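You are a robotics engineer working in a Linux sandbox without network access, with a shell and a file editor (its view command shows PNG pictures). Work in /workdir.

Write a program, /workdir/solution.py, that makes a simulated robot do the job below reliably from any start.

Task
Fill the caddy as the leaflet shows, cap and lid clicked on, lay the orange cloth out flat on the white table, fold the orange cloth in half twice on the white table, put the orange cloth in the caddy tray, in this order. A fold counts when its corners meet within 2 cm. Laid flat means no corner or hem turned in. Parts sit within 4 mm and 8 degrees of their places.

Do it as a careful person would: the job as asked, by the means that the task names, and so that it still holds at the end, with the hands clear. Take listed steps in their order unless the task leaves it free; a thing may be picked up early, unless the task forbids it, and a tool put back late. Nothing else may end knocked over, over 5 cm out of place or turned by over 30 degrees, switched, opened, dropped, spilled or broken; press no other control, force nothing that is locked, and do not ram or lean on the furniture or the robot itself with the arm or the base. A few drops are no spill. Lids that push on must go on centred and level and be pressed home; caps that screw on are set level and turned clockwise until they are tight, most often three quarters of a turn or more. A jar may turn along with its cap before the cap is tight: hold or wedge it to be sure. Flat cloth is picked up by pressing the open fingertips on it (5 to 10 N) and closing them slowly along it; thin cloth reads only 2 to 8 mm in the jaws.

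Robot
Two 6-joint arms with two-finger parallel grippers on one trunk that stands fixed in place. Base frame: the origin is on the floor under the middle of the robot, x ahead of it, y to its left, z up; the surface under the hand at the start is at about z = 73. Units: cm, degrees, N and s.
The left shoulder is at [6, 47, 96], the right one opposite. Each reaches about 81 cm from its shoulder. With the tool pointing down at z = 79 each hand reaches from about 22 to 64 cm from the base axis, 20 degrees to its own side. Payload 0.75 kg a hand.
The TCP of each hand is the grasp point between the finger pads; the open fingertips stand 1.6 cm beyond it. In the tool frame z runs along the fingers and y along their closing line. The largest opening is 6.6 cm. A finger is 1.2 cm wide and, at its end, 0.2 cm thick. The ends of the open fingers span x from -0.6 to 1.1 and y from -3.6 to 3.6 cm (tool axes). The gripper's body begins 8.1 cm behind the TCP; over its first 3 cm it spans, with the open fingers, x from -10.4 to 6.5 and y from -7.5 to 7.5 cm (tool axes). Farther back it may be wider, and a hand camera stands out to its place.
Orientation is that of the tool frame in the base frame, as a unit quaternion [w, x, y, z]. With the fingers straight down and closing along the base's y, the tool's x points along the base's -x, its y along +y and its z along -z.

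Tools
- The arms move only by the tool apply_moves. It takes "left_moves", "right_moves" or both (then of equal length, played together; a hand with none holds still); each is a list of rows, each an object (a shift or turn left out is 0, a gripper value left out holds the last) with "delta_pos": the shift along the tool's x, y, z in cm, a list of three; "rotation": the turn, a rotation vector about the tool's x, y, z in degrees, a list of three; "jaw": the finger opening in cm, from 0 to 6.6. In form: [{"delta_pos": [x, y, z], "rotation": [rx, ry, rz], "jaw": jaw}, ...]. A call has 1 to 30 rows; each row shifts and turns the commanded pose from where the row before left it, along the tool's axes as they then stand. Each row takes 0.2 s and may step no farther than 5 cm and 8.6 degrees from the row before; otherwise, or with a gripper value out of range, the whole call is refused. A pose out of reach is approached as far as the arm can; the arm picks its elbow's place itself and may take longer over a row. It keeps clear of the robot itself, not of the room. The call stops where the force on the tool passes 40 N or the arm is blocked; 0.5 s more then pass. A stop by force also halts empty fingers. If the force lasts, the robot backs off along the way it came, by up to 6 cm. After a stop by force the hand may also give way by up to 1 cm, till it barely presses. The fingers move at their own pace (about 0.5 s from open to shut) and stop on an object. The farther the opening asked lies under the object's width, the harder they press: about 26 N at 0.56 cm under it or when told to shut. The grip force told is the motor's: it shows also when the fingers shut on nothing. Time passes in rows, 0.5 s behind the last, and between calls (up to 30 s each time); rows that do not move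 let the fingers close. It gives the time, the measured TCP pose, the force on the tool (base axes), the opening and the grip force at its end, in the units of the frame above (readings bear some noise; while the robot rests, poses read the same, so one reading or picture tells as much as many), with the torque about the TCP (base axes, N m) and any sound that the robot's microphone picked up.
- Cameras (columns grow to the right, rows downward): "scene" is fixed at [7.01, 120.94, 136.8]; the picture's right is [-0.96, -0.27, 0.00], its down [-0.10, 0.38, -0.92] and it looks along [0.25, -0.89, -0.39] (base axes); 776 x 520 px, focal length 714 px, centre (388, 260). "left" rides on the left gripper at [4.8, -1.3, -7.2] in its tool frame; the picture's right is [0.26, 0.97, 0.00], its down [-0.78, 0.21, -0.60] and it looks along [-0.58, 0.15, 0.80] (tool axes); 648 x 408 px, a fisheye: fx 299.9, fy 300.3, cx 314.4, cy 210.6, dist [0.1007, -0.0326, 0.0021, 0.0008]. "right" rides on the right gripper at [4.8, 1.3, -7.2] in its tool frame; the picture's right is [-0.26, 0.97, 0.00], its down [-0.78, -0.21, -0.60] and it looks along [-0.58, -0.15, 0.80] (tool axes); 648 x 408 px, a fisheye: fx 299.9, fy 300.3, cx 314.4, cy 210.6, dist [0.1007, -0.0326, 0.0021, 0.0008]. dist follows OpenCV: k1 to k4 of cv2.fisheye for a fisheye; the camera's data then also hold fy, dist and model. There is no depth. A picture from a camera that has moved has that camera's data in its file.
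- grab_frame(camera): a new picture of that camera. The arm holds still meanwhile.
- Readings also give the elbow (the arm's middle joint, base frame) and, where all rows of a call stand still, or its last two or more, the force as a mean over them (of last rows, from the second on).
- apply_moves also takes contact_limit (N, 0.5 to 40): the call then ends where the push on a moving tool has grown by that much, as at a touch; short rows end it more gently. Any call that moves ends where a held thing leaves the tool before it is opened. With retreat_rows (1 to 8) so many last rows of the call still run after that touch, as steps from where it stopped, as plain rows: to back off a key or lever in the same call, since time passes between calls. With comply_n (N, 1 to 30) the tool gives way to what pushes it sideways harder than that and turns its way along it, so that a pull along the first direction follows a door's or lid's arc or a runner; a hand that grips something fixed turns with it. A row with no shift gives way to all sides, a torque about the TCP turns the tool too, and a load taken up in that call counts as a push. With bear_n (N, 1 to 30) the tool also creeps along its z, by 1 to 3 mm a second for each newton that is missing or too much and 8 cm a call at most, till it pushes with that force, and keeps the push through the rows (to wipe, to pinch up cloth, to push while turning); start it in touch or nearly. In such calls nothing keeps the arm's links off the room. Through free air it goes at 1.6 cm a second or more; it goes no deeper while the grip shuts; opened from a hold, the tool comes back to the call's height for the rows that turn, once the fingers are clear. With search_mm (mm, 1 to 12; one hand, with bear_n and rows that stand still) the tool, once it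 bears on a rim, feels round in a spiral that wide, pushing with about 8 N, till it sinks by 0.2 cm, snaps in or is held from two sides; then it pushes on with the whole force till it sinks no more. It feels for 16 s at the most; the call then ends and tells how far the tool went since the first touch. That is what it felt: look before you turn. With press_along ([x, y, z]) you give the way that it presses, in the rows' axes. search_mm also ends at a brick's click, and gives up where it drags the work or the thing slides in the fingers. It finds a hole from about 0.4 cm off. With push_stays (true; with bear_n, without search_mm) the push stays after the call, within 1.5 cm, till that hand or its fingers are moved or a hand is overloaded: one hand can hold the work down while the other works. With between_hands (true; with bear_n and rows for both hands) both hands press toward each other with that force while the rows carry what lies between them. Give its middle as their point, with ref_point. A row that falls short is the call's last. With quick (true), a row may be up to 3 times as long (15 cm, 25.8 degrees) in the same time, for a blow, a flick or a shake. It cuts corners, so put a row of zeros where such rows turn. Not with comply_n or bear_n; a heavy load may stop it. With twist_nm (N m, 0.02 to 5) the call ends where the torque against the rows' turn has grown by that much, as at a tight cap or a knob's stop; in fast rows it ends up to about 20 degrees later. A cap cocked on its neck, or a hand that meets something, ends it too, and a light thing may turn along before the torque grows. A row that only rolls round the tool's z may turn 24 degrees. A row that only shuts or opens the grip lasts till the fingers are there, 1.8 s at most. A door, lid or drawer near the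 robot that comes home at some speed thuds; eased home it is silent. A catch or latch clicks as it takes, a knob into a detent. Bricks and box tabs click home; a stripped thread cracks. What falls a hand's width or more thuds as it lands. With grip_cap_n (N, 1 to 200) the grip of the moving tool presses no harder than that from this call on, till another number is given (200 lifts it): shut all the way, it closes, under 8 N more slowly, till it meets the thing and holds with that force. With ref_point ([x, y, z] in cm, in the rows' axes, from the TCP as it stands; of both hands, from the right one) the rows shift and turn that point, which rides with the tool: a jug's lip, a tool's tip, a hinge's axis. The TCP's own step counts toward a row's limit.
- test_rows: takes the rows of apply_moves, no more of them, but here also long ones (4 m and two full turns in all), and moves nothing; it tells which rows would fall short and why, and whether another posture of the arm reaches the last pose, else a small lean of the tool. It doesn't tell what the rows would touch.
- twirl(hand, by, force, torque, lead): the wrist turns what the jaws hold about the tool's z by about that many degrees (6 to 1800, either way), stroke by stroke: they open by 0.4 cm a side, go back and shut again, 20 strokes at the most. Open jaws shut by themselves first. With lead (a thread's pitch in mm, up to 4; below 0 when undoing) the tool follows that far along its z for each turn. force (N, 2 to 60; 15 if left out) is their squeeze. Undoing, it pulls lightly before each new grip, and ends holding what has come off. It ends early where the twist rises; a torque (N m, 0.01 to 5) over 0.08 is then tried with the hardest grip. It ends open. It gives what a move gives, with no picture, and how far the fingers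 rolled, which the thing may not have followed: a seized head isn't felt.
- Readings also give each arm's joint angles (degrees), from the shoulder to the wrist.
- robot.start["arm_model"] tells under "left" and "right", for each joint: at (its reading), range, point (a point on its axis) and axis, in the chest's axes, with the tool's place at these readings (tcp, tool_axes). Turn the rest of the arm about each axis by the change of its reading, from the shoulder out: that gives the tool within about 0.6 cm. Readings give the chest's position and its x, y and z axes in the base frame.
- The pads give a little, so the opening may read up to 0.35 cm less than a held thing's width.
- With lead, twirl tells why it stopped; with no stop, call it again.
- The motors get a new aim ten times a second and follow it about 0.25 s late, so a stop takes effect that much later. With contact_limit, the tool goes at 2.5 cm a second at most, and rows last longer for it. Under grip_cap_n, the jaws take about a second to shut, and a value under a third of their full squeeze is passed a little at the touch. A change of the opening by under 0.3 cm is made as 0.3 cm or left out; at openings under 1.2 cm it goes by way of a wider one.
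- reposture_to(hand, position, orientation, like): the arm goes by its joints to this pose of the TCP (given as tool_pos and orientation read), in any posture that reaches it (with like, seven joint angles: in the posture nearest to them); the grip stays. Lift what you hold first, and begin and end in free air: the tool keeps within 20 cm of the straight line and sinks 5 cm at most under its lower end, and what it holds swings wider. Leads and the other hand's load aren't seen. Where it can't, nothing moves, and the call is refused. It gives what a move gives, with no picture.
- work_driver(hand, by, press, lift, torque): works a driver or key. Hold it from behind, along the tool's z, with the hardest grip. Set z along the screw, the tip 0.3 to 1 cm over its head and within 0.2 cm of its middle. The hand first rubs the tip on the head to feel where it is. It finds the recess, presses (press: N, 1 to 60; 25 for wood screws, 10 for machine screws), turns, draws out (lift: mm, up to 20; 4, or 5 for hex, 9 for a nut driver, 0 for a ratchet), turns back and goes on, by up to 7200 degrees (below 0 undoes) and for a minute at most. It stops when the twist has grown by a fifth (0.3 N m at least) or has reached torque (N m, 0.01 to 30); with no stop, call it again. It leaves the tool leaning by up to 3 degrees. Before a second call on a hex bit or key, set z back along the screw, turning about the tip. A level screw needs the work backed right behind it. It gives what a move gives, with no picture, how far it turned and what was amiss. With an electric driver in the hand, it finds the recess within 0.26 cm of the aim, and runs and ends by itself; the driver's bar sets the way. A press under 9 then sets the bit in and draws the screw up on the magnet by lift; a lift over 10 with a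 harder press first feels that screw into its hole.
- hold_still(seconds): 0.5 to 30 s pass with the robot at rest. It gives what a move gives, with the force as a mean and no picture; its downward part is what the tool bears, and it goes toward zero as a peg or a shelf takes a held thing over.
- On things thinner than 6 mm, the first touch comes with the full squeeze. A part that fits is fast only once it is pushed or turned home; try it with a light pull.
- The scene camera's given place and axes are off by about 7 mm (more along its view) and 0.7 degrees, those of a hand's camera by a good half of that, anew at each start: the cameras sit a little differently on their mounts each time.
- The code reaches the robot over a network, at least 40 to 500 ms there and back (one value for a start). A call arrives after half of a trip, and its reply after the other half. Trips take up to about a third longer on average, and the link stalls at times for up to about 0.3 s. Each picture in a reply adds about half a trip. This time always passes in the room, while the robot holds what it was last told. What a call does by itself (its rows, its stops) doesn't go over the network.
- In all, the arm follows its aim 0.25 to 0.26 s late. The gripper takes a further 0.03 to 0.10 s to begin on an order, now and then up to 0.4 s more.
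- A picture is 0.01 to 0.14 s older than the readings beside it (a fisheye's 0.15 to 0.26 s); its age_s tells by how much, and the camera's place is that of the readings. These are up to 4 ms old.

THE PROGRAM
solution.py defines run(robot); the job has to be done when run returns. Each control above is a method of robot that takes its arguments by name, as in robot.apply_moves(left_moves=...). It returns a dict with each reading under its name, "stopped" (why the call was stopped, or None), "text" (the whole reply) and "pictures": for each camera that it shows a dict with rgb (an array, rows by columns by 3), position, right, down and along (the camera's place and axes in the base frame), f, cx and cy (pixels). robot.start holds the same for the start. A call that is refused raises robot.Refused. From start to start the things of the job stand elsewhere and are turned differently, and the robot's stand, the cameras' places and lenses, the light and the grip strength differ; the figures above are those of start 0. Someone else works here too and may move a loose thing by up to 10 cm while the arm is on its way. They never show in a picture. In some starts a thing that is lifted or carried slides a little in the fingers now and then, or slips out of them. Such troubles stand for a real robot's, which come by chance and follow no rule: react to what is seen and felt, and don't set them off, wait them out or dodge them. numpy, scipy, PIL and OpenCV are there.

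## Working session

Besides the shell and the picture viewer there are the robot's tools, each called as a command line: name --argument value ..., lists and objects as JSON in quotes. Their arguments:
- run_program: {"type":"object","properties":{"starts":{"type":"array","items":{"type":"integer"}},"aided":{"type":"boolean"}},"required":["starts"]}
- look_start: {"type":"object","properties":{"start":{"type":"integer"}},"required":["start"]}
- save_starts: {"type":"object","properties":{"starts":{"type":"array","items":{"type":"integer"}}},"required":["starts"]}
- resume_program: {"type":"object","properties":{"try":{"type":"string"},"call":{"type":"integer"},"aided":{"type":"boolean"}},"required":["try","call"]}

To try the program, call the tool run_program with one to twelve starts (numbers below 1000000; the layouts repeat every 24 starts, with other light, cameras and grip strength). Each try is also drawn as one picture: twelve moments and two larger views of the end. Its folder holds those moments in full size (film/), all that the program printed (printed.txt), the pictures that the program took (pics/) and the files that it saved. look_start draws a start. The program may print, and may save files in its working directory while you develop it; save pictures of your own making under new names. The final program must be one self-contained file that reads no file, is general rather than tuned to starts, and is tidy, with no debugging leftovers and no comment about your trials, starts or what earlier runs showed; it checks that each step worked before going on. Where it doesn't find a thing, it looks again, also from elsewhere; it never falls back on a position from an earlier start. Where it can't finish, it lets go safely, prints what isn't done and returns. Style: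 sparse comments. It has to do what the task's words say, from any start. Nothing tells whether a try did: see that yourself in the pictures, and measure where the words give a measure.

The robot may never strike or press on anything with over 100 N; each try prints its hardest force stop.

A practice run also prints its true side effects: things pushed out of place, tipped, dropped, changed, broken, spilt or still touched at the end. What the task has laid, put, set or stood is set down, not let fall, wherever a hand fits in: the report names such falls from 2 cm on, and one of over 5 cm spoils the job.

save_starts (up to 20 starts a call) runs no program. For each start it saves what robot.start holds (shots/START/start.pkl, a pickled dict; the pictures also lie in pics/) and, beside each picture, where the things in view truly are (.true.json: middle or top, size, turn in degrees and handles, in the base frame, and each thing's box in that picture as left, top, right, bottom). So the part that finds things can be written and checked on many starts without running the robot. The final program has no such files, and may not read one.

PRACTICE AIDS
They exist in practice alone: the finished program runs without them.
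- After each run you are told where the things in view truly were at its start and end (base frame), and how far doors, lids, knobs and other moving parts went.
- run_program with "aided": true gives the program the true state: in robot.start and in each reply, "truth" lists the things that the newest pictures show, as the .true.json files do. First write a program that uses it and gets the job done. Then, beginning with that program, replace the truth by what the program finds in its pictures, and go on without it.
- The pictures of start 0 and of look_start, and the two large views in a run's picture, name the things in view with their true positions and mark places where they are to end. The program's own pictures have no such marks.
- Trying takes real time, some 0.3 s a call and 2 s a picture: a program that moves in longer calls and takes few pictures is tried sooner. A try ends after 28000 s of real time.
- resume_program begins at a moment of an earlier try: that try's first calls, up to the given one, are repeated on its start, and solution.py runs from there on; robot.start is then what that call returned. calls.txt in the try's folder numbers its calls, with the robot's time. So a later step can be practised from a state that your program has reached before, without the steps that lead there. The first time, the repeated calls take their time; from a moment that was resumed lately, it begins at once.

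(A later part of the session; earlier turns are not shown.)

```bash
cd /workdir; cat src/i_fill.py
```

```text
# ---------------------------------------------------------------- filling the caddy

class Hold:
    """A part in a hand: its base and its axis in the tool frame."""

    def __init__(self, arm, part):
        q = arm.now
        self.arm, self.part, self.pitch = arm, part, norm(q[4:])
        part.foot = part.hidden = 0.0
        self.base, self.axis = (part.base - q[:3]) @ axes(q) * [1, 0, 1], unit(UP @ axes(q) * [1, 0, 1])

    def world(self):
        q = self.arm.now
        return q[:3] + axes(q) @ self.base, axes(q) @ self.axis

    def pose(self, base, yaw, up=UP):
        """The hand's pose that stands the part on a point."""
        R = attitude(yaw, self.pitch * toward(yaw))
        R = Rotation.align_vectors([up], [R @ self.axis])[0].as_matrix() @ R
        return self.arm.as_pose(base - R @ self.base, R)

    def measure(self, view, hidden=0.0):
        """Follows the part if it has shifted in the fingers. hidden: how deep it is in its socket."""
        q, bands = self.arm.now, self.part.shown(hidden)
        best = self.part.fit(view, *self.world(), [0.15, 0.1, 0.15, 0.7, 1, 0.1], axes(q), bands)
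        trial, least = best, max(best[2] + 0.1, 0.55)
        for _ in range(3 if best[2] < 0.88 else 0):
            trial = self.part.fit(view, *trial[:2], [0.3, 0.1, 0.5, 1, 5, 0.1], axes(q), bands)
            if trial[2] > least:
                best, least = trial, trial[2]
        old = self.base, self.axis
        if best[2] > 0.55:
            self.base, self.axis = (best[0] - q[:3]) @ axes(q), best[1] @ axes(q)
        note('     in hand %.2f' % best[2], self.base - old[0], np.degrees(self.axis - old[1]).round(1))
        return best[2] > 0.55

    def kept(self):
        return abs(self.arm.gap - 2 * self.part.radius + 0.1) < 0.5


class Filling:
    def __init__(self, cell):
        self.cell, self.left, self.right = cell, cell.left, cell.right

    def on_table(self, base):
        return 20 < base[0] < self.cell.caddy.origin[0] + 19 and abs(base[1]) < 62

    def seek(self, part, views):
        found = part.find(views, self.on_table)
        part.base = part.base if found is None else found
        return found is not None

    def search(self, part):
        """Looks for a part from above, first where it was last seen."""
        spots = [vec(36, y) for y in (-30, -8, 14, -46)]
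        if part.base is not None:
            spots.insert(0, part.base[:2])
        views, part.base = [], None
        for spot in spots:
            arm = self.left if spot[1] > -2 else self.right
            views.append(self.cell.look_from(arm, arm.viewing(at(spot, TABLE), 36, arm.azimuth(spot))))
            if self.seek(part, views):
                note(self.cell.robot.n, '  found', part.name, part.base)
                return
        raise Trouble('the %s was not found' % part.name)

    def best_yaw(self, arm, pose_for, gap, balls, around=165, least=0.8):
        """The yaw at which the hand has most room to come straight down to a pose, or None."""
        best = (0.2, None)
        azimuth = arm.azimuth(pose_for(0))
        for off in np.linspace(-around, around, 23):
            q = pose_for(azimuth + off)
            spare = min(arm.spare(q), arm.spare(raised(q, 4)))
            if spare > least:
                room = min(clearance(raised(q, z), gap, balls) for z in (0, 2.5, 5, 8))
                best = max(best, (min(room, 2) + 0.1 * min(spare, 3) - 0.002 * abs(off), azimuth + off), key=lambda b: b[0])
        return best[1]

    def placing_yaw(self, arm, part, goal, pose_for, least):
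        balls = self.cell.obstacles(part)
        balls = balls[np.linalg.norm(balls[:, :2] - goal[:2], axis=1) > 3.1]
        return self.best_yaw(arm, pose_for, 2 * part.radius + 1.4, balls, 66, least)

    def plan_grasp(self, arm, part, goal):
        """A grasp from which the part can also be stood on the goal, or None."""
        balls = self.cell.obstacles(part)
        for pitch in range(8, 39, 3):
            def grasp(yaw, base=part.base):
                return tip_pose(base + part.grip * UP, yaw, pitch * toward(yaw))

            if self.placing_yaw(arm, part, goal, lambda yaw: grasp(yaw, goal), 2.0) is not None:
                yaw = self.best_yaw(arm, grasp, part.opening, balls)
                if yaw is not None:
                    return grasp(yaw)
        return None

    def travel(self, arm, q, part=None, **options):
        """Goes to a pose above everything on the way. A held part is carried no higher than need be."""
        high = TABLE + 14.5
        if part:
            balls, path = self.cell.obstacles(part), np.linspace(arm.tip, tip_of(q), 20)
            near = np.linalg.norm(balls[:, None, :2] - path[:, :2], axis=2).min(1) - balls[:, 3] < 6
            high = min(high, (balls[near, 2] + balls[near, 3]).max(initial=TABLE + 4) + 2.5) + part.grip
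        return arm.fly(raised(arm.aim, max(0, high - arm.tip[2])), raised(q, max(0, high - tip_of(q)[2])), q, **options)

    def let_go(self, arm, part):
        arm.go(raised(arm.aim, 0.2), jaw=2 * part.radius + 1.4, rest=2)
        arm.creep(raised(arm.now, part.height - part.grip + 2.5), 1.5, False)

    def pick(self, arm, part, q):
        """Grips a part. Gives the hold, or None if the grasp has to be planned anew."""
        expected, over = part.base, part.height - part.grip + 2.5
        self.cell.park(*[other for other in self.cell.arms if other is not arm])
        self.travel(arm, q + np.r_[-2 * toward(q[3]), over + 1.5, 0, 0, 0], jaw=part.opening)
        if not self.seek(part, [arm.look()]):
            note(self.cell.robot.n, '  NOT SEEN', part.name)
            return self.search(part)
        note(self.cell.robot.n, '  pick', arm.side, part.name, q.round(), 'seen', part.base - expected)
        if norm(part.base - expected) > 2.5:
            return None
        q[:3] += part.base - expected
        arm.go(raised(q, over))
        wait = max(0.3, 1.5 - part.grip)
        for _ in range(2):
            arm.settle(raised(q, wait), 0.3, 2)
            view = arm.look()
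            base, _, share = max((part.fit(view, part.base + 0.3 * at(toward(q[3]), 0) * k, UP, [0.5, 0.5, 0.25, 0.1, 0.1, 0.1])
                                  for k in (0, -1, 1)), key=lambda fit: fit[2])
            note('     close %.2f' % share, base - part.base, 'miss', base + part.grip * UP - arm.tip)
            if share < 0.4:
                arm.go(raised(q, over))
                return None
            q[:3] += base - part.base
            part.base = base
            if norm((tip_of(q) - arm.tip)[:2]) < 0.6 and share > 0.7:
                break
        arm.settle(q, 0.2, 2 if part.grip > 1.5 else 1)
        arm.jaw(0, rest=2)
        if part.foot:
            self.cell.fixtures.append((*part.base[:2], TABLE + 0.8, 2.4))
        hold = Hold(arm, part)
        note('     gap', arm.gap, hold.base, hold.axis)
        if not hold.kept():
            self.let_go(arm, part)
            return None
        arm.creep(raised(arm.now, 3.5), 1.0, False)
        return hold

    def sight_caddy(self, hold, slack):
        view = hold.arm.look()
        hold.measure(view)
        hold.part.hide(view, *hold.world())
        placed, clear = [part for part in self.cell.parts if part.placed], view.clear
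        for part in placed:
            part.hide(view, part.base, UP, max(0, Caddy.SOCKETS[part.socket][4] - part.seat))
        seen = self.cell.caddy.seen_in(view, slack, 0.7)
        if hold.part.name == 'cap' and not (seen and seen.share > 0.7):
            view.clear, caddy = clear, self.cell.caddy
            base, _, share = placed[-1].fit(view, placed[-1].base, UP, [slack / 2, slack / 2, 0.1, 0.1, 0.1, 0.1])
            note('    by spray', share, base - placed[-1].base)
            if share > 0.6:
                seen = Caddy(caddy.origin, caddy.yaw)
                seen.origin, seen.R, seen.share, seen.count = caddy.origin + base - placed[-1].base, caddy.R, share, 0
        if seen:
            self.cell.set_caddy(seen)
            note(self.cell.robot.n, '    caddy %.2f' % seen.share, seen.count, seen.origin, turn_of(seen.R), 'off', self.off(hold),
                 np.degrees(hold.world()[1] @ seen.R)[:2].round(1))
        return seen is not None and seen.share > 0.55

    def off(self, hold):
        """How far a held part is from its seat, in the caddy's axes."""
        return (hold.world()[0] - self.cell.caddy.place_of(hold.part, hold.part.seat)) @ self.cell.caddy.R

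    def bring(self, hold):
        """Carries a part to above its place. Gives the yaw of the hand, or None if the part is lost."""
        arm, part, cell = hold.arm, hold.part, self.cell
        for _ in range(3):
            seat = cell.caddy.place_of(part, part.seat)
            yaw = self.placing_yaw(arm, part, seat, lambda yaw: hold.pose(seat, yaw), 0.5)
            if yaw is None:
                raise Trouble('the place of the %s is out of reach' % part.name)
            note('  bring', part.name, 'yaw', yaw, 'pitch', hold.pitch)
            self.travel(arm, hold.pose(cell.caddy.place_of(part, part.entry + 3.5), yaw), part)
            if not hold.kept():
                return None
            if self.sight_caddy(hold, 1.5):
                return yaw
            note('  CADDY NOT SEEN')
            cell.find_caddy(arm, hold)
        raise Trouble('the caddy could not be made out')

    def insert(self, hold):
        """Lowers a part into its place and presses it home. Tells whether it got there."""
        arm, part, cell = hold.arm, hold.part, self.cell
        depth, clicks = part.entry - part.seat, part.name != part.socket
        sunk = max(depth - 1.3, 0.1)

        def above(height):
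            return hold.pose(cell.caddy.place_of(part, part.seat + height), yaw, cell.caddy.R[:, 2])

        def inside():
            return self.off(hold)[2] < sunk + 0.45 and norm(self.off(hold)[:2]) < 0.9 and hold.kept()

        def state(label):
            note(cell.robot.n, '    ', label, self.off(hold), np.degrees(hold.world()[1])[:2].round(1), arm.gap, arm.force.round(),
                 [l[-20:] for l in cell.heard.split('\n') if l.startswith('heard') or 'first touch' in l])

        yaw = None
        for attempt in range(6):
            yaw = self.bring(hold) if yaw is None else yaw
            if yaw is None:
                return False
            arm.settle(above(depth + 1.0), 0.3, 2)
            if not hold.kept():
                return False
            if not self.sight_caddy(hold, 0.4):
                yaw = None
                continue
            if norm(self.off(hold)[:2]) > 0.5:
                arm.settle(above(depth + 1.0), 0.2, 2)
                self.sight_caddy(hold, 0.4)
            arm.settle(above(depth + 0.4), 0.1)
            state('poised')
            cell.clicked = False
            arm.creep(above(sunk), 0.3, False)
            state('lowered')
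            if not inside() and not cell.clicked:
                if not arm.press(9, rest=4, search_mm=3 + attempt // 2):
                    arm.unload()
                state('searched')
            if inside() and not clicks and self.off(hold)[2] > 0.6:
                arm.creep(raised(arm.now, 0.1 - self.off(hold)[2]), 0.5, False)
                state('seated')
            elif inside() and clicks and not cell.clicked:
                arm.creep(raised(arm.now, -0.9 - self.off(hold)[2]), 0.3, False)
                state('pushed')
                arm.unload()
            if inside() and not cell.clicked:
                hold.measure(arm.look(), 0 if clicks else depth - self.off(hold)[2])
                state('checked')
            if cell.clicked or self.off(hold)[2] < 1.2 and inside():
                self.let_go(arm, part)
                return (not clicks or cell.clicked or self.press_home(part, above(0))) and self.seated(part)
            arm.creep(raised(arm.now, depth + 1.3 - self.off(hold)[2]), 0.8, False)
        raise Trouble('the %s would not go into its place' % part.name)

    def seated(self, part):
        """Whether the hand's camera shows a part upright in its place."""
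        seat = self.cell.caddy.place_of(part, part.seat)
        hidden = part.entry - part.seat if part.name == part.socket else 0
        base, axis, share = part.fit(self.right.look(), seat, UP, [0.4, 0.4, 0.3, 1.5, 1.5, 0.1], bands=part.shown(hidden))
        note(self.cell.robot.n, '    SEATED %.2f' % share, base - seat, np.degrees(axis[:2]))
        return share > 0.5 and norm(base - seat) < 1.2

    def press_home(self, part, q):
        """Presses on top of a lid or cap with both fingertips. Tells whether it clicked."""
        arm = self.right
        top = tip_pose(self.cell.caddy.place_of(part, part.seat + part.height), q[3], q[4:])
        arm.go(raised(top, 2.5), jaw=1.2 * part.radius, rest=1)
        arm.settle(raised(top, 1.1), 0.2)
        arm.creep(raised(top, -0.5), 0.4, False)
        if not self.cell.clicked:
            arm.press(28, rest=5)
        note(self.cell.robot.n, '    pressed home', self.cell.clicked, arm.tip - tip_of(top))
        arm.unload()
        arm.creep(raised(arm.now, 3), 1.5, False)
        return self.cell.clicked

    def relay(self, part):
        """The left hand brings a part within the right hand's reach."""
        balls, arm = self.cell.obstacles(part), self.left
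        spots = [vec(x, y, TABLE) for x in range(30, 42, 2) for y in range(-10, 2, 2)]
        spot = max(spots, key=lambda p: min(7, (np.linalg.norm(balls[:, :2] - p[:2], axis=1) - balls[:, 3]).min())
                   - 0.05 * norm(p - vec(32, -5, TABLE)))
        q = self.plan_grasp(arm, part, spot)
        note('  relay', part.name, spot, q)
        if q is None:
            raise Trouble('the %s is out of reach' % part.name)
        hold = self.pick(arm, part, q)
        if not hold:
            return
        yaw = self.best_yaw(arm, lambda yaw: hold.pose(spot, yaw), part.opening, balls)
        self.travel(arm, hold.pose(spot + 3 * UP, yaw), part)
        if hold.kept():
            hold.measure(arm.look())
            arm.settle(hold.pose(spot + 0.7 * UP, yaw), 1, 1)
            arm.creep(hold.pose(spot - 0.4 * UP, yaw), 0.4, False)
            note('  relayed', hold.world())
            self.let_go(arm, part)
        part.base = at(hold.world()[0], TABLE)

    def put(self, part):
        for _ in range(7):
            q = self.plan_grasp(self.right, part, self.cell.caddy.place_of(part, part.seat))
            if q is None:
                self.relay(part)
                continue
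            hold = self.pick(self.right, part, q)
            if hold and self.insert(hold):
                part.base, part.placed = self.cell.caddy.place_of(part, part.seat), True
                return
            if hold:
                note(self.cell.robot.n, '  LOST', part.name, self.right.tip)
                part.base = at(self.right.tip, TABLE)
                self.search(part)
        raise Trouble('the %s could not be taken' % part.name)

    def fill(self):
        for part in self.cell.parts:
            self.seek(part, self.cell.views)
        for part in self.cell.parts:
            if part.base is None:
                self.search(part)
        for part in self.cell.parts:
            self.put(part)
```

```bash
cd /workdir; cat src/b_view.py; sed -n 1,140p src/c_models.py; cat tmp/mock.py; cat tmp/sv.py tmp/mr.py tmp/tr2.py; ls runs | tail -30
```

```text
# ---------------------------------------------------------------- pictures

COLOURS = {'red': (3, 9, 0.35), 'orange': (23.5, 9, 0.33), 'yellow': (52, 8, 0.45), 'blue': (209, 12, 0.33),
           'purple': (275, 20, 0.25)}  # hue, its tolerance, least saturation


class View:
    """A picture and the pose of the camera that took it."""

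    def __init__(self, picture):
        self.rgb = cv2.GaussianBlur(np.asarray(picture['rgb'], np.float32), (0, 0), 0.8)
        self.grey = self.rgb.mean(2)
        u, _, vt = np.linalg.svd(np.column_stack([picture['right'], picture['down'], picture['along']]))
        self.R, self.p = u @ vt, vec(*picture['position'])
        self.focal = vec(picture['f'], picture.get('fy', picture['f']))
        self.centre = vec(picture['cx'], picture['cy'])
        self.angle = np.linspace(0, 1.5, 600)
        if picture.get('model') == 'fisheye':
            self.radius = self.angle * np.polyval(np.r_[np.ravel(picture['dist'])[::-1], 1], self.angle ** 2)
        else:
            self.radius = np.tan(self.angle)
        rows, cols = np.indices(self.grey.shape)
        self.clear = np.hypot((cols - self.centre[0]) / self.focal[0], (rows - self.centre[1]) / self.focal[1]) < 1.08
        self.clear[:2] = self.clear[-2:] = self.clear[:, :2] = self.clear[:, -2:] = False
        px = self.rgb[::4, ::4][self.clear[::4, ::4]]
        plain = np.ptp(px, axis=1) < 0.35 * px.max(1) + 1
        px = px[plain] if plain.sum() > 200 else px
        self.white = np.median(px[px.mean(1) >= np.percentile(px.mean(1), 70)], 0) + 1
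        self.hsv = cv2.cvtColor((self.rgb / self.white).astype(np.float32), cv2.COLOR_RGB2HSV)

    def tint(self, colour):
        """How strongly each pixel shows a colour."""
        if colour == 'white':
            return 0.5 * (1 - self.hsv[..., 1]) * self.hsv[..., 2]
        hue, tolerance, _ = COLOURS[colour]
        off = np.abs(wrap(self.hsv[..., 0] - hue)) / tolerance
        return self.hsv[..., 1] * self.hsv[..., 2] * np.clip(2 - off, 0, 1)

    def mask(self, colour):
        hue, tolerance, least = COLOURS[colour]
        h, s, v = np.moveaxis(self.hsv, -1, 0)
        return (np.abs(wrap(h - hue)) < tolerance) & (s > least) & (s * v > 0.07)

    def image_of(self, local):
        r = np.hypot(local[..., 0], local[..., 1]) + 1e-9
        scale = np.interp(np.arctan2(r, local[..., 2]), self.angle, self.radius) / r
        return self.centre + self.focal * local[..., :2] * scale[..., None]

    def pixels(self, points):
        return self.image_of((np.asarray(points, float) - self.p) @ self.R)

    def rays(self, pixels):
        q = (np.asarray(pixels, float) - self.centre) / self.focal
        r = np.hypot(q[..., 0], q[..., 1]) + 1e-9
        angle = np.interp(r, self.radius, self.angle)
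        return np.concatenate([q * (np.sin(angle) / r)[..., None], np.cos(angle)[..., None]], -1) @ self.R.T

    def on_level(self, pixels, z):
        d = self.rays(pixels)
        return self.p + d * ((z - self.p[2]) / np.minimum(d[..., 2], -1e-3))[..., None]

    def sees(self, pixels):
        return sample(self.clear.view(np.uint8), pixels, cv2.INTER_NEAREST) > 0


def sample(image, pixels, mode=cv2.INTER_LINEAR):
    q = np.asarray(pixels, np.float32)
    flat = q.reshape(-1, 2)
    padded = np.zeros((max(1, -(-len(flat) // 256)) * 256, 2), np.float32)
    padded[:len(flat)] = flat
    out = cv2.remap(image, padded.reshape(-1, 256, 2), None, mode)
    return out.reshape(-1, *image.shape[2:])[:len(flat)].reshape(q.shape[:-1] + image.shape[2:])


def segment(a, b, step):
    """Points along a line, each with a close neighbour that gives its direction."""
    a, b = np.asarray(a, float), np.asarray(b, float)
    n = max(2, int(norm(b - a) / step))
    points = a + np.outer((np.arange(n) + 0.5) / n, b - a)
    return np.stack([points, points + 0.01 * unit(b - a)], 1)


def arc(centre, radius, start=0.0, end=2 * math.pi, n=48):
    a = (start + (end - start) * (np.arange(n) + 0.5) / n)[:, None] + vec(0, 0.01 * np.sign(end - start))
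    return centre + radius * np.stack([np.cos(a), np.sin(a), 0 * a], -1)


def normals_of(pairs):
    t = pairs[:, 1] - pairs[:, 0]
    return np.column_stack([t[:, 1], -t[:, 0]]) / (np.linalg.norm(t, axis=1, keepdims=True) + 1e-12)


def nearest_edges(image, pixels, normals, signs, reach, least):
    """Offset along each normal to the best step of the given sign, and whether there is one."""
    steps = np.arange(-reach - 2, reach + 3)
    profile = sample(image, pixels[:, None] + steps[None, :, None] * normals[:, None])
    slope = (profile[:, 2:] - profile[:, :-2]) * np.reshape(signs, (-1, 1))
    left, mid, right = slope[:, :-2], slope[:, 1:-1], slope[:, 2:]
    steps = steps[2:-2]
    peaks = np.where((mid >= left) & (mid > right) & (mid > least), np.sqrt(np.abs(mid)), 0)
    peaks = peaks * np.exp(-0.5 * (steps / (0.6 * reach + 0.5)) ** 2)
    k, rows = peaks.argmax(1), np.arange(len(pixels))
    a, b, c = left[rows, k], mid[rows, k], right[rows, k]
    return steps[k] + np.clip(0.5 * (c - a) / np.maximum(2 * b - a - c, 1e-6), -0.5, 0.5), peaks[rows, k] > 0


def fit_edges(image, edges, x, prior, reaches, least):
    """Fits parameters x so that a model's edges lie on the picture's.

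    edges(x) gives the signs of the edges in view and a function from parameters to their pixel pairs.
    prior is (mean, spread) of x. Gives x, the share of edge points that fit, and their number.
    """
    x = np.array(x, float)
    mean, spread = (np.asarray(a, float) for a in prior)
    share, count = 0.0, 0
    for reach in reaches:
        signs, place = edges(x)
        if len(signs) < 8:
            return x, 0.0, 0
        pairs = place(x)
        base, normals = pairs[:, 0], normals_of(pairs)
        offset, found = nearest_edges(image, base, normals, signs, reach, least)
        jac = np.column_stack([((place(x + 1e-3 * e)[:, 0] - base) * normals).sum(1) / 1e-3 for e in np.eye(len(x))])
        step, miss = np.zeros(len(x)), offset
        for width in (reach, 0.5 * reach, 0.3 * reach, 0.2 * reach + 0.2):
            w = found / (1 + (miss / width) ** 2) ** 2 / (0.15 * reach + 0.7) ** 2
            step = np.linalg.solve(jac.T @ (w[:, None] * jac) + np.diag(spread ** -2),
                                   jac.T @ (w * offset) + (mean - x) * spread ** -2)
            miss = offset - jac @ step
        x = x + step
        count = int((found & (np.abs(miss) < 1.2)).sum())
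        share = count / len(signs)
    return x, share, count


# ---------------------------------------------------------------- the hand as its camera sees it

PAD = vec(0.33, 0.0, 1.66)
BLADE = [(0.83, 0, 1.66), (0.83, 0.22, 1.66), (-0.16, 0, 1.66), (-0.16, 0.22, 1.66), (1.48, 1.55, -1.5),
         (-1.81, 0.46, -3), (2.06, 2.72, -4.3), (2.06, 0.8, -4.3), (-3, 0.9, -6.4), (0, 0.9, -7), (0, 3, -7)]
KNUCKLE = [(x, y, z) for y in (0.6, 2.9) for x, z in
           ((2.1, -4.3), (2.6, -4.4), (2.9, -4.75), (3.0, -5.2), (2.9, -5.6), (2.1, -8), (1, -7.5), (1.3, -4.8))]


class Mount:
    """Where a hand's camera sits in the tool frame, measured on the fingers in its picture."""

    def __init__(self, side):
        s = 1 if side == 'left' else -1
        self.told_p = vec(4.84, -1.27 * s, -7.25)
        self.told_R = turn([0, 0, -14.94 * s]) @ np.array([[0, -0.8013, -0.5982], [1, 0, 0], [0, -0.5982, 0.8013]])
        self.told_R = Rotation.from_matrix(self.told_R).as_matrix()
        self.p, self.R, self.share = self.told_p, self.told_R, 0.6

    def measure(self, view, gap):
        pairs, signs = [], []
        for s in (-1, 1):
            a, a2, b, _, d, c = (np.array(BLADE[:6]) + [0, gap / 2, 0]) * [1, s, 1]
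            for piece in (segment(a, b, 0.1)[1:-1], segment(b, c, 0.25)[1:], segment(d, a2, 0.18)[:-1]):
                pairs.append(piece)
                signs += [-s] * len(piece)
        pairs, signs = np.concatenate(pairs), np.array(signs)

        def place(x):
            return view.image_of((pairs - self.told_p - x[:3]) @ (turn(x[3:]) @ self.told_R))

        def contrast(x):
            q = place(x)
            n = 3 * normals_of(q) * signs[:, None]
            return np.clip(sample(shade, q[:, 0] + n) - sample(shade, q[:, 0] - n), -0.2, 0.8).mean()

        shade, span = np.log(view.grey + 8), np.arange(-1.0, 1.01, 0.1)
        first = max((vec(dx, dy, dz, 0, 0, 0) for dx in span for dy in span for dz in (-0.5, 0, 0.5)), key=contrast)
        x, share, _ = fit_edges(view.grey, lambda x: (signs, place), first, (np.zeros(6), [0.3] * 6), (8, 5, 3, 2), 8)
        if share > self.share:
            self.p, self.R, self.share = self.told_p + x[:3], turn(x[3:]) @ self.told_R, share

    def fingers(self, view, gap):
        mask = np.zeros(view.grey.shape, np.uint8)
        for s in (-1, 1):
            for body in (BLADE, KNUCKLE):
                corners = (np.array(body) + [0, gap / 2, 0]) * [1, s, 1]
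                points = (corners[:, None] + corners[None]).reshape(-1, 3) / 2
                cv2.fillConvexPoly(mask, cv2.convexHull(np.int32(view.image_of((points - self.p) @ self.R))), 1)
        return cv2.dilate(mask, np.ones((7, 7), np.uint8)) > 0


# ---------------------------------------------------------------- the caddy (origin: under the tray's middle)

FAR = 24


class Caddy:
    HALF, WALL, HEIGHT, FLOOR, END = 9.43, 0.45, 2.17, 0.5, 15.18
    SOCKETS = {'tin': (12.28, -5.8, 2.23, 2.67, 1.7), 'brush': (12.28, 0.0, 0.68, 1.12, 3.6),
               'spray': (12.28, 5.97, 1.62, 2.05, 3.6)}

    def __init__(self, xy=(0, 0), yaw=0.0):
        self.origin, self.R = at(xy, TABLE), turn([0, 0, yaw])
        h, i = self.HALF, self.HALF - self.WALL
        self.boxes = [((-h, -h, 0), (h, h, self.FLOOR), 0.36), ((h, -h, 0), (self.END, h, self.FLOOR), 0.3)]
        for lo, hi in (((-h, -h), (-i, h)), ((i, -h), (h, h)), ((-h, -h), (h, -i)), ((-h, i), (h, h))):
            self.boxes.append(((*lo, 0), (*hi, self.HEIGHT), 0.42))
        pieces = []
        for half in (h, i):
            corners = [(-half, -half), (half, -half), (half, half), (-half, half)]
            pieces += [segment(at(corners[k - 1], self.HEIGHT), at(corners[k], self.HEIGHT), 0.45) for k in range(4)]
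        plate = [(h, -h), (self.END, -h), (self.END, h), (h, h)]
        pieces += [segment(at(plate[k], self.FLOOR), at(plate[k + 1], self.FLOOR), 0.45) for k in range(3)]
        foot = [(self.END, h), (-h, h), (-h, -h), (self.END, -h)]
        pieces += [segment(at(foot[k], 0.02), at(foot[k + 1], 0.02), 0.45) for k in range(3)]
        for x, y, inner, outer, top in self.SOCKETS.values():
            pieces += [arc(vec(x, y, top), r, n=int(16 + 12 * r)) for r in (inner, outer)]
        self.pairs = np.concatenate(pieces)

    @property
    def yaw(self):
        return heading(self.R[:, 0])

    def world(self, points):
        return self.origin + np.asarray(points, float) @ self.R.T

    def local(self, points):
        return (np.asarray(points, float) - self.origin) @ self.R

    def place_of(self, part, height):
        return self.world([*self.SOCKETS[part.socket][:2], height])

    def cast(self, eye, rays):
        """Range and rough brightness of what each ray meets."""
        far, shade = np.full(len(rays), 1e3), np.ones(len(rays))

        def meet(t, valid, value):
            nearer = valid & (t > 0) & (t < far)
            far[nearer] = t[nearer]
            shade[nearer] = np.broadcast_to(value, t.shape)[nearer]

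        rays = np.where(np.abs(rays) < 1e-9, 1e-9, rays)
        for lo, hi, top_shade in self.boxes:
            a, b = (np.array(lo) - eye) / rays, (np.array(hi) - eye) / rays
            enter = np.minimum(a, b)
            meet(enter.max(1), enter.max(1) < np.maximum(a, b).min(1), np.where(enter.argmax(1) == 2, top_shade, 0.2))
        for x, y, inner, outer, top in self.SOCKETS.values():
            o, d = eye[:2] - (x, y), rays[:, :2]
            t = (top - eye[2]) / rays[:, 2]
            r = np.linalg.norm(o + d * t[:, None], axis=1)
            meet(t, (r > inner) & (r < outer), 0.42)
            dd, od = (d * d).sum(1), d @ o
            for radius, sign in ((outer, -1), (inner, 1)):
                root = od ** 2 - dd * (o @ o - radius ** 2)
                t = (-od + sign * np.sqrt(np.abs(root))) / dd
                z = eye[2] + t * rays[:, 2]
                meet(t, (root > 0) & (z > 0) & (z < top), 0.2)
        return far, shade

    def edges_seen(self, view):
        """Indices of the edge points in view, and whether each gets brighter or darker along its normal."""
        q = view.pixels(self.world(self.pairs))
        eye, n = self.local(view.p), normals_of(q)
        to_points = self.pairs[:, 0] - eye
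        reach = np.linalg.norm(to_points, axis=1)
        shown = (self.cast(eye, to_points / reach[:, None])[0] > reach - 0.15) & view.sees(q[:, 0])
        before, after = (self.cast(eye, view.rays(q[:, 0] + s * n) @ self.R)[1] for s in (-1.0, 1.0))
        keep = np.flatnonzero(shown & (np.abs(after - before) > np.where(reach < FAR, 0.1, 0.4)))
        return keep, np.sign(after - before)[keep]

    def locate(self, view, slack, tilt=1.0, guesses=1):
        """Moves the view's pose till the caddy's edges fit.

        Gives the share of the edge points that fit, and their number.
        """
        R0, p0, pivot = view.R, view.p, view.reading[0]
        points = self.world(self.pairs)
from dev import *
import time
class Mock:
    class Refused(Exception): pass
    def __init__(s):
        s.start=pickle.load(open('shots/3/start.pkl','rb')); s.r={k:v for k,v in s.start.items() if k.startswith(('left_','right_'))}; s.n=0; s.worst={}; s.label=''; s.rows=0
    def apply_moves(s,**kw):
        for side in ('left','right'):
            p=vec(*s.r[side+'_tool_pos']); w,x,y,z=s.r[side+'_orientation']; R=Rotation.from_quat([x,y,z,w]).as_matrix(); arm=getattr(s.cell,side)
            for row in kw.get(side+'_moves',[]):
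                assert norm(row.get('delta_pos',[0]))<=5 and norm(row.get('rotation',[0]))<=8.6
                p=p+R@np.array(row.get('delta_pos',[0,0,0.])); R=R@turn(row.get('rotation',[0,0,0.]))
                if 'jaw' in row: assert 0<=row['jaw']<=6.6; s.r[side+'_finger_gap']=max(0.18,row['jaw'])
                if 'bear_n' not in kw:
                    q=arm.as_pose(p,R); o=s.worst.setdefault(s.label,[9,9,0]); o[0]=min(o[0],arm.spare(q)); o[1]=min(o[1],clearance(q,s.r[side+'_finger_gap'],s.balls)); o[2]=max(o[2],norm(q[4:]))
            if 'bear_n' in kw and side+'_moves' in kw: p[2]+=73-tip_of(arm.as_pose(p,R))[2]; arm.command=(p,R)
            s.r[side+'_tool_pos']=p.tolist(); s.r[side+'_orientation']=np.roll(Rotation.from_matrix(R).as_quat(),1).tolist()
        s.n+=1; s.rows+=max(len(kw.get(k,[])) for k in ('left_moves','right_moves')); return dict(s.r,text='',stopped=None)
POLY=[None]
def fake(view,points):
    m=np.zeros(points.shape[:2],np.uint8); cv2.fillPoly(m,[np.int32((POLY[0]-Sheet.LOW)[:,::-1]/Sheet.CELL*16)],1,8,4); return np.float32(m)
Sheet.cloth_in=staticmethod(fake); Arm.look=lambda s:None; Arm.SAG=np.zeros(6); Arm.PLAY=np.zeros(6); Cell.find_caddy=lambda *a:None
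def rect(x0,x1,y0,y1): return np.array([(x0,y0),(x1,y0),(x1,y1),(x0,y1)],float)
def setup(tx,ty):
    rb=Mock(); c=Cell(rb); rb.cell=c; c.caddy=Caddy((tx,ty),0)
    for p in c.parts: p.placed=True
    c.set_caddy(c.caddy); front=tx-20.5; back=front+37; left=ty+66
    c.fixtures += [(back + 1 + z / 2, y, TABLE + z, 1) for y in np.arange(ty-10, 40, 2) for z in range(0, 27, 2)]
    c.fixtures += [(x, left + 2 + z / 2, TABLE + z, 2) for x in np.arange(front + 12, back, 2) for z in range(0, 8, 2)]+[(tx-15,ty+4,74,2.2)]
    rb.balls=c.obstacles(); w=Folding(c); w.front,w.right_end,w.left_end=front,ty+9.5,left; c.park(*c.arms)
    return rb,c,w
def d(g): return '%s%s y%d s%d p%d'%(type(g).__name__[0],g.arm.side[0],g.q[3],g.skew,g.pitch)
if __name__=='__main__':
  for tx,ty in ((45.3,-20),(45.3,-25),(45.3,-40),(50.3,-25),(50.3,-30)):
    rb,c,w=setup(tx,ty); f=w.front; y=w.centre_for(27); t0=time.time(); print('tray',tx,ty,'y',y)
    G=[]; Handling.note_grasp=lambda s,g,a:G.append(d(g))
    yy=w.centre_for(38)
    for name,poly in (('tri',np.array([(f+25,yy+18.5),(f+25,yy-18.5),(f+6,yy)])),('square',rect(f+2.5,f+29.5,y-13.5,y+13.5)),('side tuck',rect(f+2.5,f+29.5,y-9,y+13.5)),('side tuck r',rect(f+2.5,f+29.5,y-13.5,y+9))):
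        POLY[0]=poly; rb.label='survey'; S=w.survey(); w.doubtful=f+27; rb.label=name
        g=next((p for p in w.pairs(S,0) if w.plan(S,p)),None)
        if g is None: print('  ',name,'NO PLAN'); continue
        w.take(g); real=w.holding
        span=norm(g[0].corner-g[1].corner)-3.4; w.holding=lambda gs:norm(c.left.tip-c.right.tip)<span+0.3 or sys._getframe(1).f_code.co_name!='spread' or sys._getframe(1).f_lineno>L0
        import inspect; src,l0=inspect.getsourcelines(Spreading.spread); L0=l0+5
        w.spread(g); w.holding=real; print('  ',name,G,[x.corner.round() for x in g],round(g[0].spin)); G.clear()
    n=f+(2.8 if tx<48 else 1.5)
    POLY[0]=rect(n,n+27,y-13.5,y+13.5); rb.label='survey'; S=w.survey(); rb.label='fold1'; r=w.first_fold(S); print('   flat',w.is_flat(S),bool(r))
    if r: w.turn_over(*r)
    POLY[0]=rect(n,n+13.2,y-13.5,y+13.5); rb.label='survey'; S=w.survey(); rb.label='fold2'; print('   ',w.folded(S,27),w.second_fold(S))
    POLY[0]=rect(n,n+13.2,y+0.3,y+13.5); rb.label='survey'; S=w.survey(); rb.label='stow'; print('   ',w.folded(S,13.5),w.stow(S),G)
    print('   ',{k:np.round(v,1).tolist() for k,v in rb.worst.items()},rb.rows,round(time.time()-t0))
import sys,glob,cv2,numpy as np
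# usage: sv.py scale maxcols run...   one row of surveys per run
sc=float(sys.argv[1]); mc=int(sys.argv[2]); rows=[]
for r in sys.argv[3:]:
    lo,hi=0,99
    if ':' in r: r,x=r.split(':'); lo,hi=map(int,x.split('-'))
    fs=sorted(glob.glob('runs/'+r+'/s[0-9][0-9].png'))[lo:hi]
    ims=[cv2.resize(cv2.imread(f),None,fx=sc,fy=sc,interpolation=cv2.INTER_AREA) for f in fs]
    for k in range(0,len(ims),mc):
        part=ims[k:k+mc]; rows.append(np.hstack(part+[np.zeros_like(ims[0])]*(mc-len(part))))
w=max(r.shape[1] for r in rows)
cv2.imwrite('tmp/m.png',np.vstack([np.pad(r,((0,2),(0,w-r.shape[1]),(0,0))) for r in rows]))
import sys; sys.path.insert(0,'/workdir/tmp')
from dev import *
# usage: mr.py cols scale crop|- run:n,lo-hi  (pictures by logged call number)
cols,sc,crop=int(sys.argv[1]),float(sys.argv[2]),sys.argv[3]; ims=[]
for a in sys.argv[4:]:
    run,ns=a.split(':'); d='runs/'+run
    G=[e for e in log(d) if e[1]=='grab_frame']
    files=sorted([f for f in glob.glob(d+'/pics/*.png') if not os.path.basename(f).startswith('000')],key=lambda f:int(os.path.basename(f).split('_')[0]))
    files=files[len(files)-len(G):]; calls=[e[0] for e in G]
    for n in ns.split(','):
        if '-' in n: lo,hi=map(int,n.split('-')); ks=[k for k,c in enumerate(calls) if lo<=c<=hi]
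        else: ks=[int(np.argmin([abs(c-int(n)) for c in calls]))]
        for k in ks:
            im=cv2.imread(files[k])
            if 'scene' in files[k]: im=cv2.resize(im[100:406,150:636],(648,408))
            if crop!='-':
                x0,y0,x1,y1=map(int,crop.split(',')); im=im[y0:y1,x0:x1]
            im=np.ascontiguousarray(np.clip((im/255.)**0.85*262,0,255).astype(np.uint8)); cv2.putText(im,run.split('start')[-1]+':'+str(calls[k])+files[k].split('_')[-1][0],(5,20),0,.7,(0,160,0),2); ims.append(im)
mont(ims,'tmp/m.png',cols,sc)
import sys,pickle,numpy as np
f=open('runs/'+sys.argv[1]+'/log.pkl','rb'); lo,hi=map(int,sys.argv[2:4]); side=sys.argv[4] if len(sys.argv)>4 else 'right'
while True:
    try: n,name,kw,r,t=pickle.load(f)
    except EOFError: break
    if lo<=n<=hi and name!='grab_frame':
        print(n,name[:5],{k[:6]:(len(v) if 'moves' in k else v) for k,v in kw.items() if k!='press_along'},r.get(side+'_tool_pos'),r.get(side+'_finger_gap'),r.get(side+'_force'),r.get(side+'_joint angles'),r.get('time'))
        if len(sys.argv)>5: print(r['text'][:int(sys.argv[5])])
029_start13
029_start16
029_start17
029_start2
029_start5
029_start7
030_start10
030_start13
030_start17
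030_start21
030_start3
030_start36
030_start4
030_start6
030_start8
030_start9
031_start3
032_start7
033_start0
033_start16
033_start17
033_start2
033_start21
033_start3
033_start36
033_start4
033_start5
033_start7
033_start8
033_start9
```

```bash
cd /workdir; cat runs/033_start16/notes.txt | grep -v "^ *\(pick\|in hand\|close\|gap\|bring\)" | tail -42; python tmp/sv.py 1.0 5 033_start16; ls runs/033_start16/*.pkl runs/033_start0/*.pkl runs/033_start2/*.pkl; cat exp/f8.py
```

```text
175   Pinch r 1 corner [50.7 -9.8] off [ 0.8 -0.   3. ] yaw 50 skew 0 pitch 2 op 4.5 GAP 0.0
182   Pinch r 2 corner [50.7 -9.8] off [1.  0.1 3. ] yaw 50 skew 0 pitch 2 op 5.0 GAP 0.0
188 SURVEY 4 area 0.5 open 0.50 [ 48.3 -11.9  74.3  34.5   4.2  73.1  50.3  23.1  73.1  39.4   7.8  73.6] [ 6.1 18.8 21.2 21.6 24.6 35.1] 
195   Hem l 0 corner [50.5 23.3] off [ 0.8 -0.9  0.1] yaw -132 skew 0 pitch 0 op 3.1 depth 2.82 inset 2.11 level 0.01 GAP 0.95
201   Hem r 0 corner [34.5  3.9] off [1.1 0.8 1.3] yaw 48 skew 0 pitch 6 op 3.1 depth 2.86 inset 3.16 level 1.29 GAP 0.0
209   Hem r 1 corner [34.5  4.6] off [0.3 0.6 0.9] yaw 48 skew 0 pitch 10 op 3.8 depth 3.14 inset 3.7 level 0.82 GAP 0.0
217   Hem r 2 corner [33.8  4.8] off [-0.2  0.8  0.7] yaw 48 skew 0 pitch 12 op 4.0 depth 3.8 inset 3.61 level 0.63 GAP 0.35
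222    taut 23.3 L [ 31.   17.4 102.3] 0.18 R [ 30.9  -6.5 101.1] 0.15 | 
224    hang L [20.9 17.  86. ] 0.18 R [20.9 -6.  85.1] 0.15 | [22.1 -9.1 58.8] [18.3 -7.7 84.1] [21.1 16.5 87.4] [21.3 16.7 60. ]
225    laid L [52.1 16.5 73.5] 0.33 R [52.6 -6.  73.6] 0.15 | 
230 SURVEY 5 area 1.01 open 0.96 [ 26.6 -10.7  73.1  52.6  -9.5  75.   53.7  16.2  73.6  26.9  16.4  73.1] [25.8 26.1 26.8 27.1 36.5 38.2] sides [27.  26.7 26.4 27.1] diag [38.6 37.1] stray 0.7
230    FLAT | 
237   Hem l 0 corner [53.8 16.6] off [ 0.9 -0.3  0.1] yaw -91 skew 0 pitch 0 op 3.35 depth 2.67 inset 1.72 level -0.02 GAP 0.26
243   Hem r 0 corner [52.3 -9.8] off [0.8 0.8 0.6] yaw 89 skew 0 pitch 10 op 3.35 depth 1.46 inset 1.77 level 0.38 GAP 0.2
245    top L [40.2 14.5 82.3] 0.20 R [39.6 -8.7 83.1] 0.18 | [ 27.3 -10.4  73.1] [39.2 -8.4 85.2] [40.2 15.6 83.2] [28.8 16.5 73.2]
247    land l target [27.  16.4] seen (array([28.7, 16.5]), 92) L [36.8 14.4 79.7] 0.20 R [36.2 -8.9 80.2] 0.18 | [ 27.1 -10.4  73.1] [35.5 -8.7 82.2] [36.7 15.4 80.6] [28.8 16.4 73.2]
248    land r target [ 26.5 -10.7] seen (array([ 27.2, -10.3]), 91) L [36.8 14.4 79.7] 0.20 R [36.2 -8.9 80.2] 0.18 | [ 27.1 -10.4  73.1] [35.5 -8.7 82.2] [36.7 15.4 80.6] [28.8 16.4 73.2]
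250    land l target [28.7 16.5] seen (array([28.7, 16.5]), 92) L [35.3 14.3 77.9] 0.20 R [33.5 -8.4 78.2] 0.18 | [ 27.1 -10.4  73.1] [32.7 -8.3 80.2] [35.2 15.4 78.8] [28.8 16.4 73.2]
251    land r target [ 27.2 -10.3] seen (array([ 27.2, -10.1]), 91) L [35.3 14.3 77.9] 0.20 R [33.5 -8.4 78.2] 0.18 | [ 27.1 -10.4  73.1] [32.7 -8.3 80.2] [35.2 15.4 78.8] [28.8 16.4 73.2]
254    down [array([31.3, 14.7, 74.2]), array([28.7, -8.4, 74.6])] L [31.2 14.6 74. ] 0.20 R [28.7 -8.8 73.6] 0.18 | [ 25.4 -10.1  73.1] [28.3 -8.8 75.7] [31.  15.6 74.9] [29.  16.3 73.2]
256 STOP left hand out of reach, approached as far as the arm can: row 3 (row 3: the arm would meet the robot's body; short by 0.
258 SURVEY 6 area 0.51 open 0.50 [ 24.5 -10.5  73.1  25.3  -9.9  73.8  29.1  15.7  73.4  29.2  16.2  73.2] [ 0.5  1.2 25.9 26.4 26.6 27.1] 
258    box 28.25 x 13.55 fill 0.964 | 
266   Hem l 0 corner [ 24.4 -10.6] off [ 0.4 -0.9  0.1] yaw -20 skew -10 pitch 16 op 3.9 depth 3.3 inset 5.21 level -0.17 GAP 0.22
268    top L [31.6  2.6 80.6] 0.22 | [28.   1.  82.2] [28.7  2.9 83.5] [28.1 12.7 73.3] [28.5 13.5 73.2]
270    land l target [29.1 17.5] seen None L [32.1  6.  78.2] 0.22 | [28.5  4.4 79.8] [29.2  6.4 81.1] [28.1 12.7 73.3] [28.5 13.5 73.1]
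272    land l target [29.1 17.5] seen None L [32.7  9.  76. ] 0.22 | [29.2  7.3 77.9] [30.   9.6 79.1] [28.1 12.7 73.3] [28.5 13.5 73.1]
275    down [array([33.7, 13.3, 74. ])] L [33.3 12.7 73.5] 0.22 | [30.1 11.5 76.5] [31.1 13.7 76.9] [27.8 14.3 73.3] [28.  14.8 73.1]
279 SURVEY 7 area 0.24 open 0.24 [28.8 18.1 76.1 30.5 19.9 73.1 27.5 17.5 73.1 27.7 17.9 73.1] [0.4 3.2 3.3 3.4 3.8 3.9] 
279    box 14.11 x 14.34 fill 0.865 | 
289   Hem r 0 corner [29.5  6.1] off [0.3 1.4 0.9] yaw 4 skew 0 pitch 22 op 4.05 depth 3.73 inset 5.8 level 0.44 GAP 0.84
290    stow up R [35.1  7.6 73.9] 0.79 | 
291    stow R [ 44.2 -16.2  76.6] 0.77 | 
292    stow R [ 44.1 -31.   77.7] 0.77 | 
293    stow R [ 44.2 -38.8  77.3] 0.77 | 
294    stow R [ 43.6 -43.4  74.1] 0.77 | 
Traceback (most recent call last):
  File "solution.py", line 1992, in run
    note('END', c.caddy.local(cloth(robot)[0]).ravel(), spread_of(robot), robot.last['time'])
                                                                          ~~~~~~~~~~^^^^^^^^
KeyError: 'time'

runs/033_start0/log.pkl
runs/033_start0/state128.pkl
runs/033_start0/state150.pkl
runs/033_start0/state171.pkl
runs/033_start0/state208.pkl
runs/033_start0/state232.pkl
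runs/033_start0/state260.pkl
runs/033_start0/state262.pkl
runs/033_start0/state286.pkl
runs/033_start0/state310.pkl
runs/033_start0/state336.pkl
runs/033_start16/log.pkl
runs/033_start16/state120.pkl
runs/033_start16/state132.pkl
runs/033_start16/state157.pkl
runs/033_start16/state188.pkl
runs/033_start16/state230.pkl
runs/033_start16/state258.pkl
runs/033_start16/state279.pkl
runs/033_start2/log.pkl
runs/033_start2/state131.pkl
runs/033_start2/state160.pkl
runs/033_start2/state185.pkl
runs/033_start2/state211.pkl
runs/033_start2/state232.pkl
runs/033_start2/state245.pkl
runs/033_start2/state269.pkl
runs/033_start2/state297.pkl
runs/033_start2/state320.pkl
runs/033_start2/state323.pkl


def run(robot):
    robot = Logged(robot)
    try:
        r = robot.hold_still(seconds=0.5)
        st = pickle.load(open('/workdir/shots/%d/start.pkl' % START, 'rb'))
        robot.start = dict(st, **{k: v for k, v in r.items() if k != 'pictures'})
        robot.start['pictures'] = {s: robot.grab_frame(camera=s)['pictures'][s] for s in ('left', 'right')}
        c = Cell(robot); c.park(*c.arms)
        c.calibrate(); rough_room(c)
        note('caddy', c.caddy.origin, c.fit_note[0])
        w = Watched(c); w.PICS = True; w.middle = vec(47, 0)
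        w.first_fold(w.survey()); note('SPREAD', spread_of(robot))
        w.second_fold(w.survey()); note('SPREAD', spread_of(robot))
        w.stow(w.survey()); note('SPREAD', spread_of(robot))
        c.right.go(c.right.viewing(c.caddy.origin, 30, 0)); c.right.look(); note('tray', c.caddy.origin)
    except Exception:
        import traceback; note(traceback.format_exc())
```

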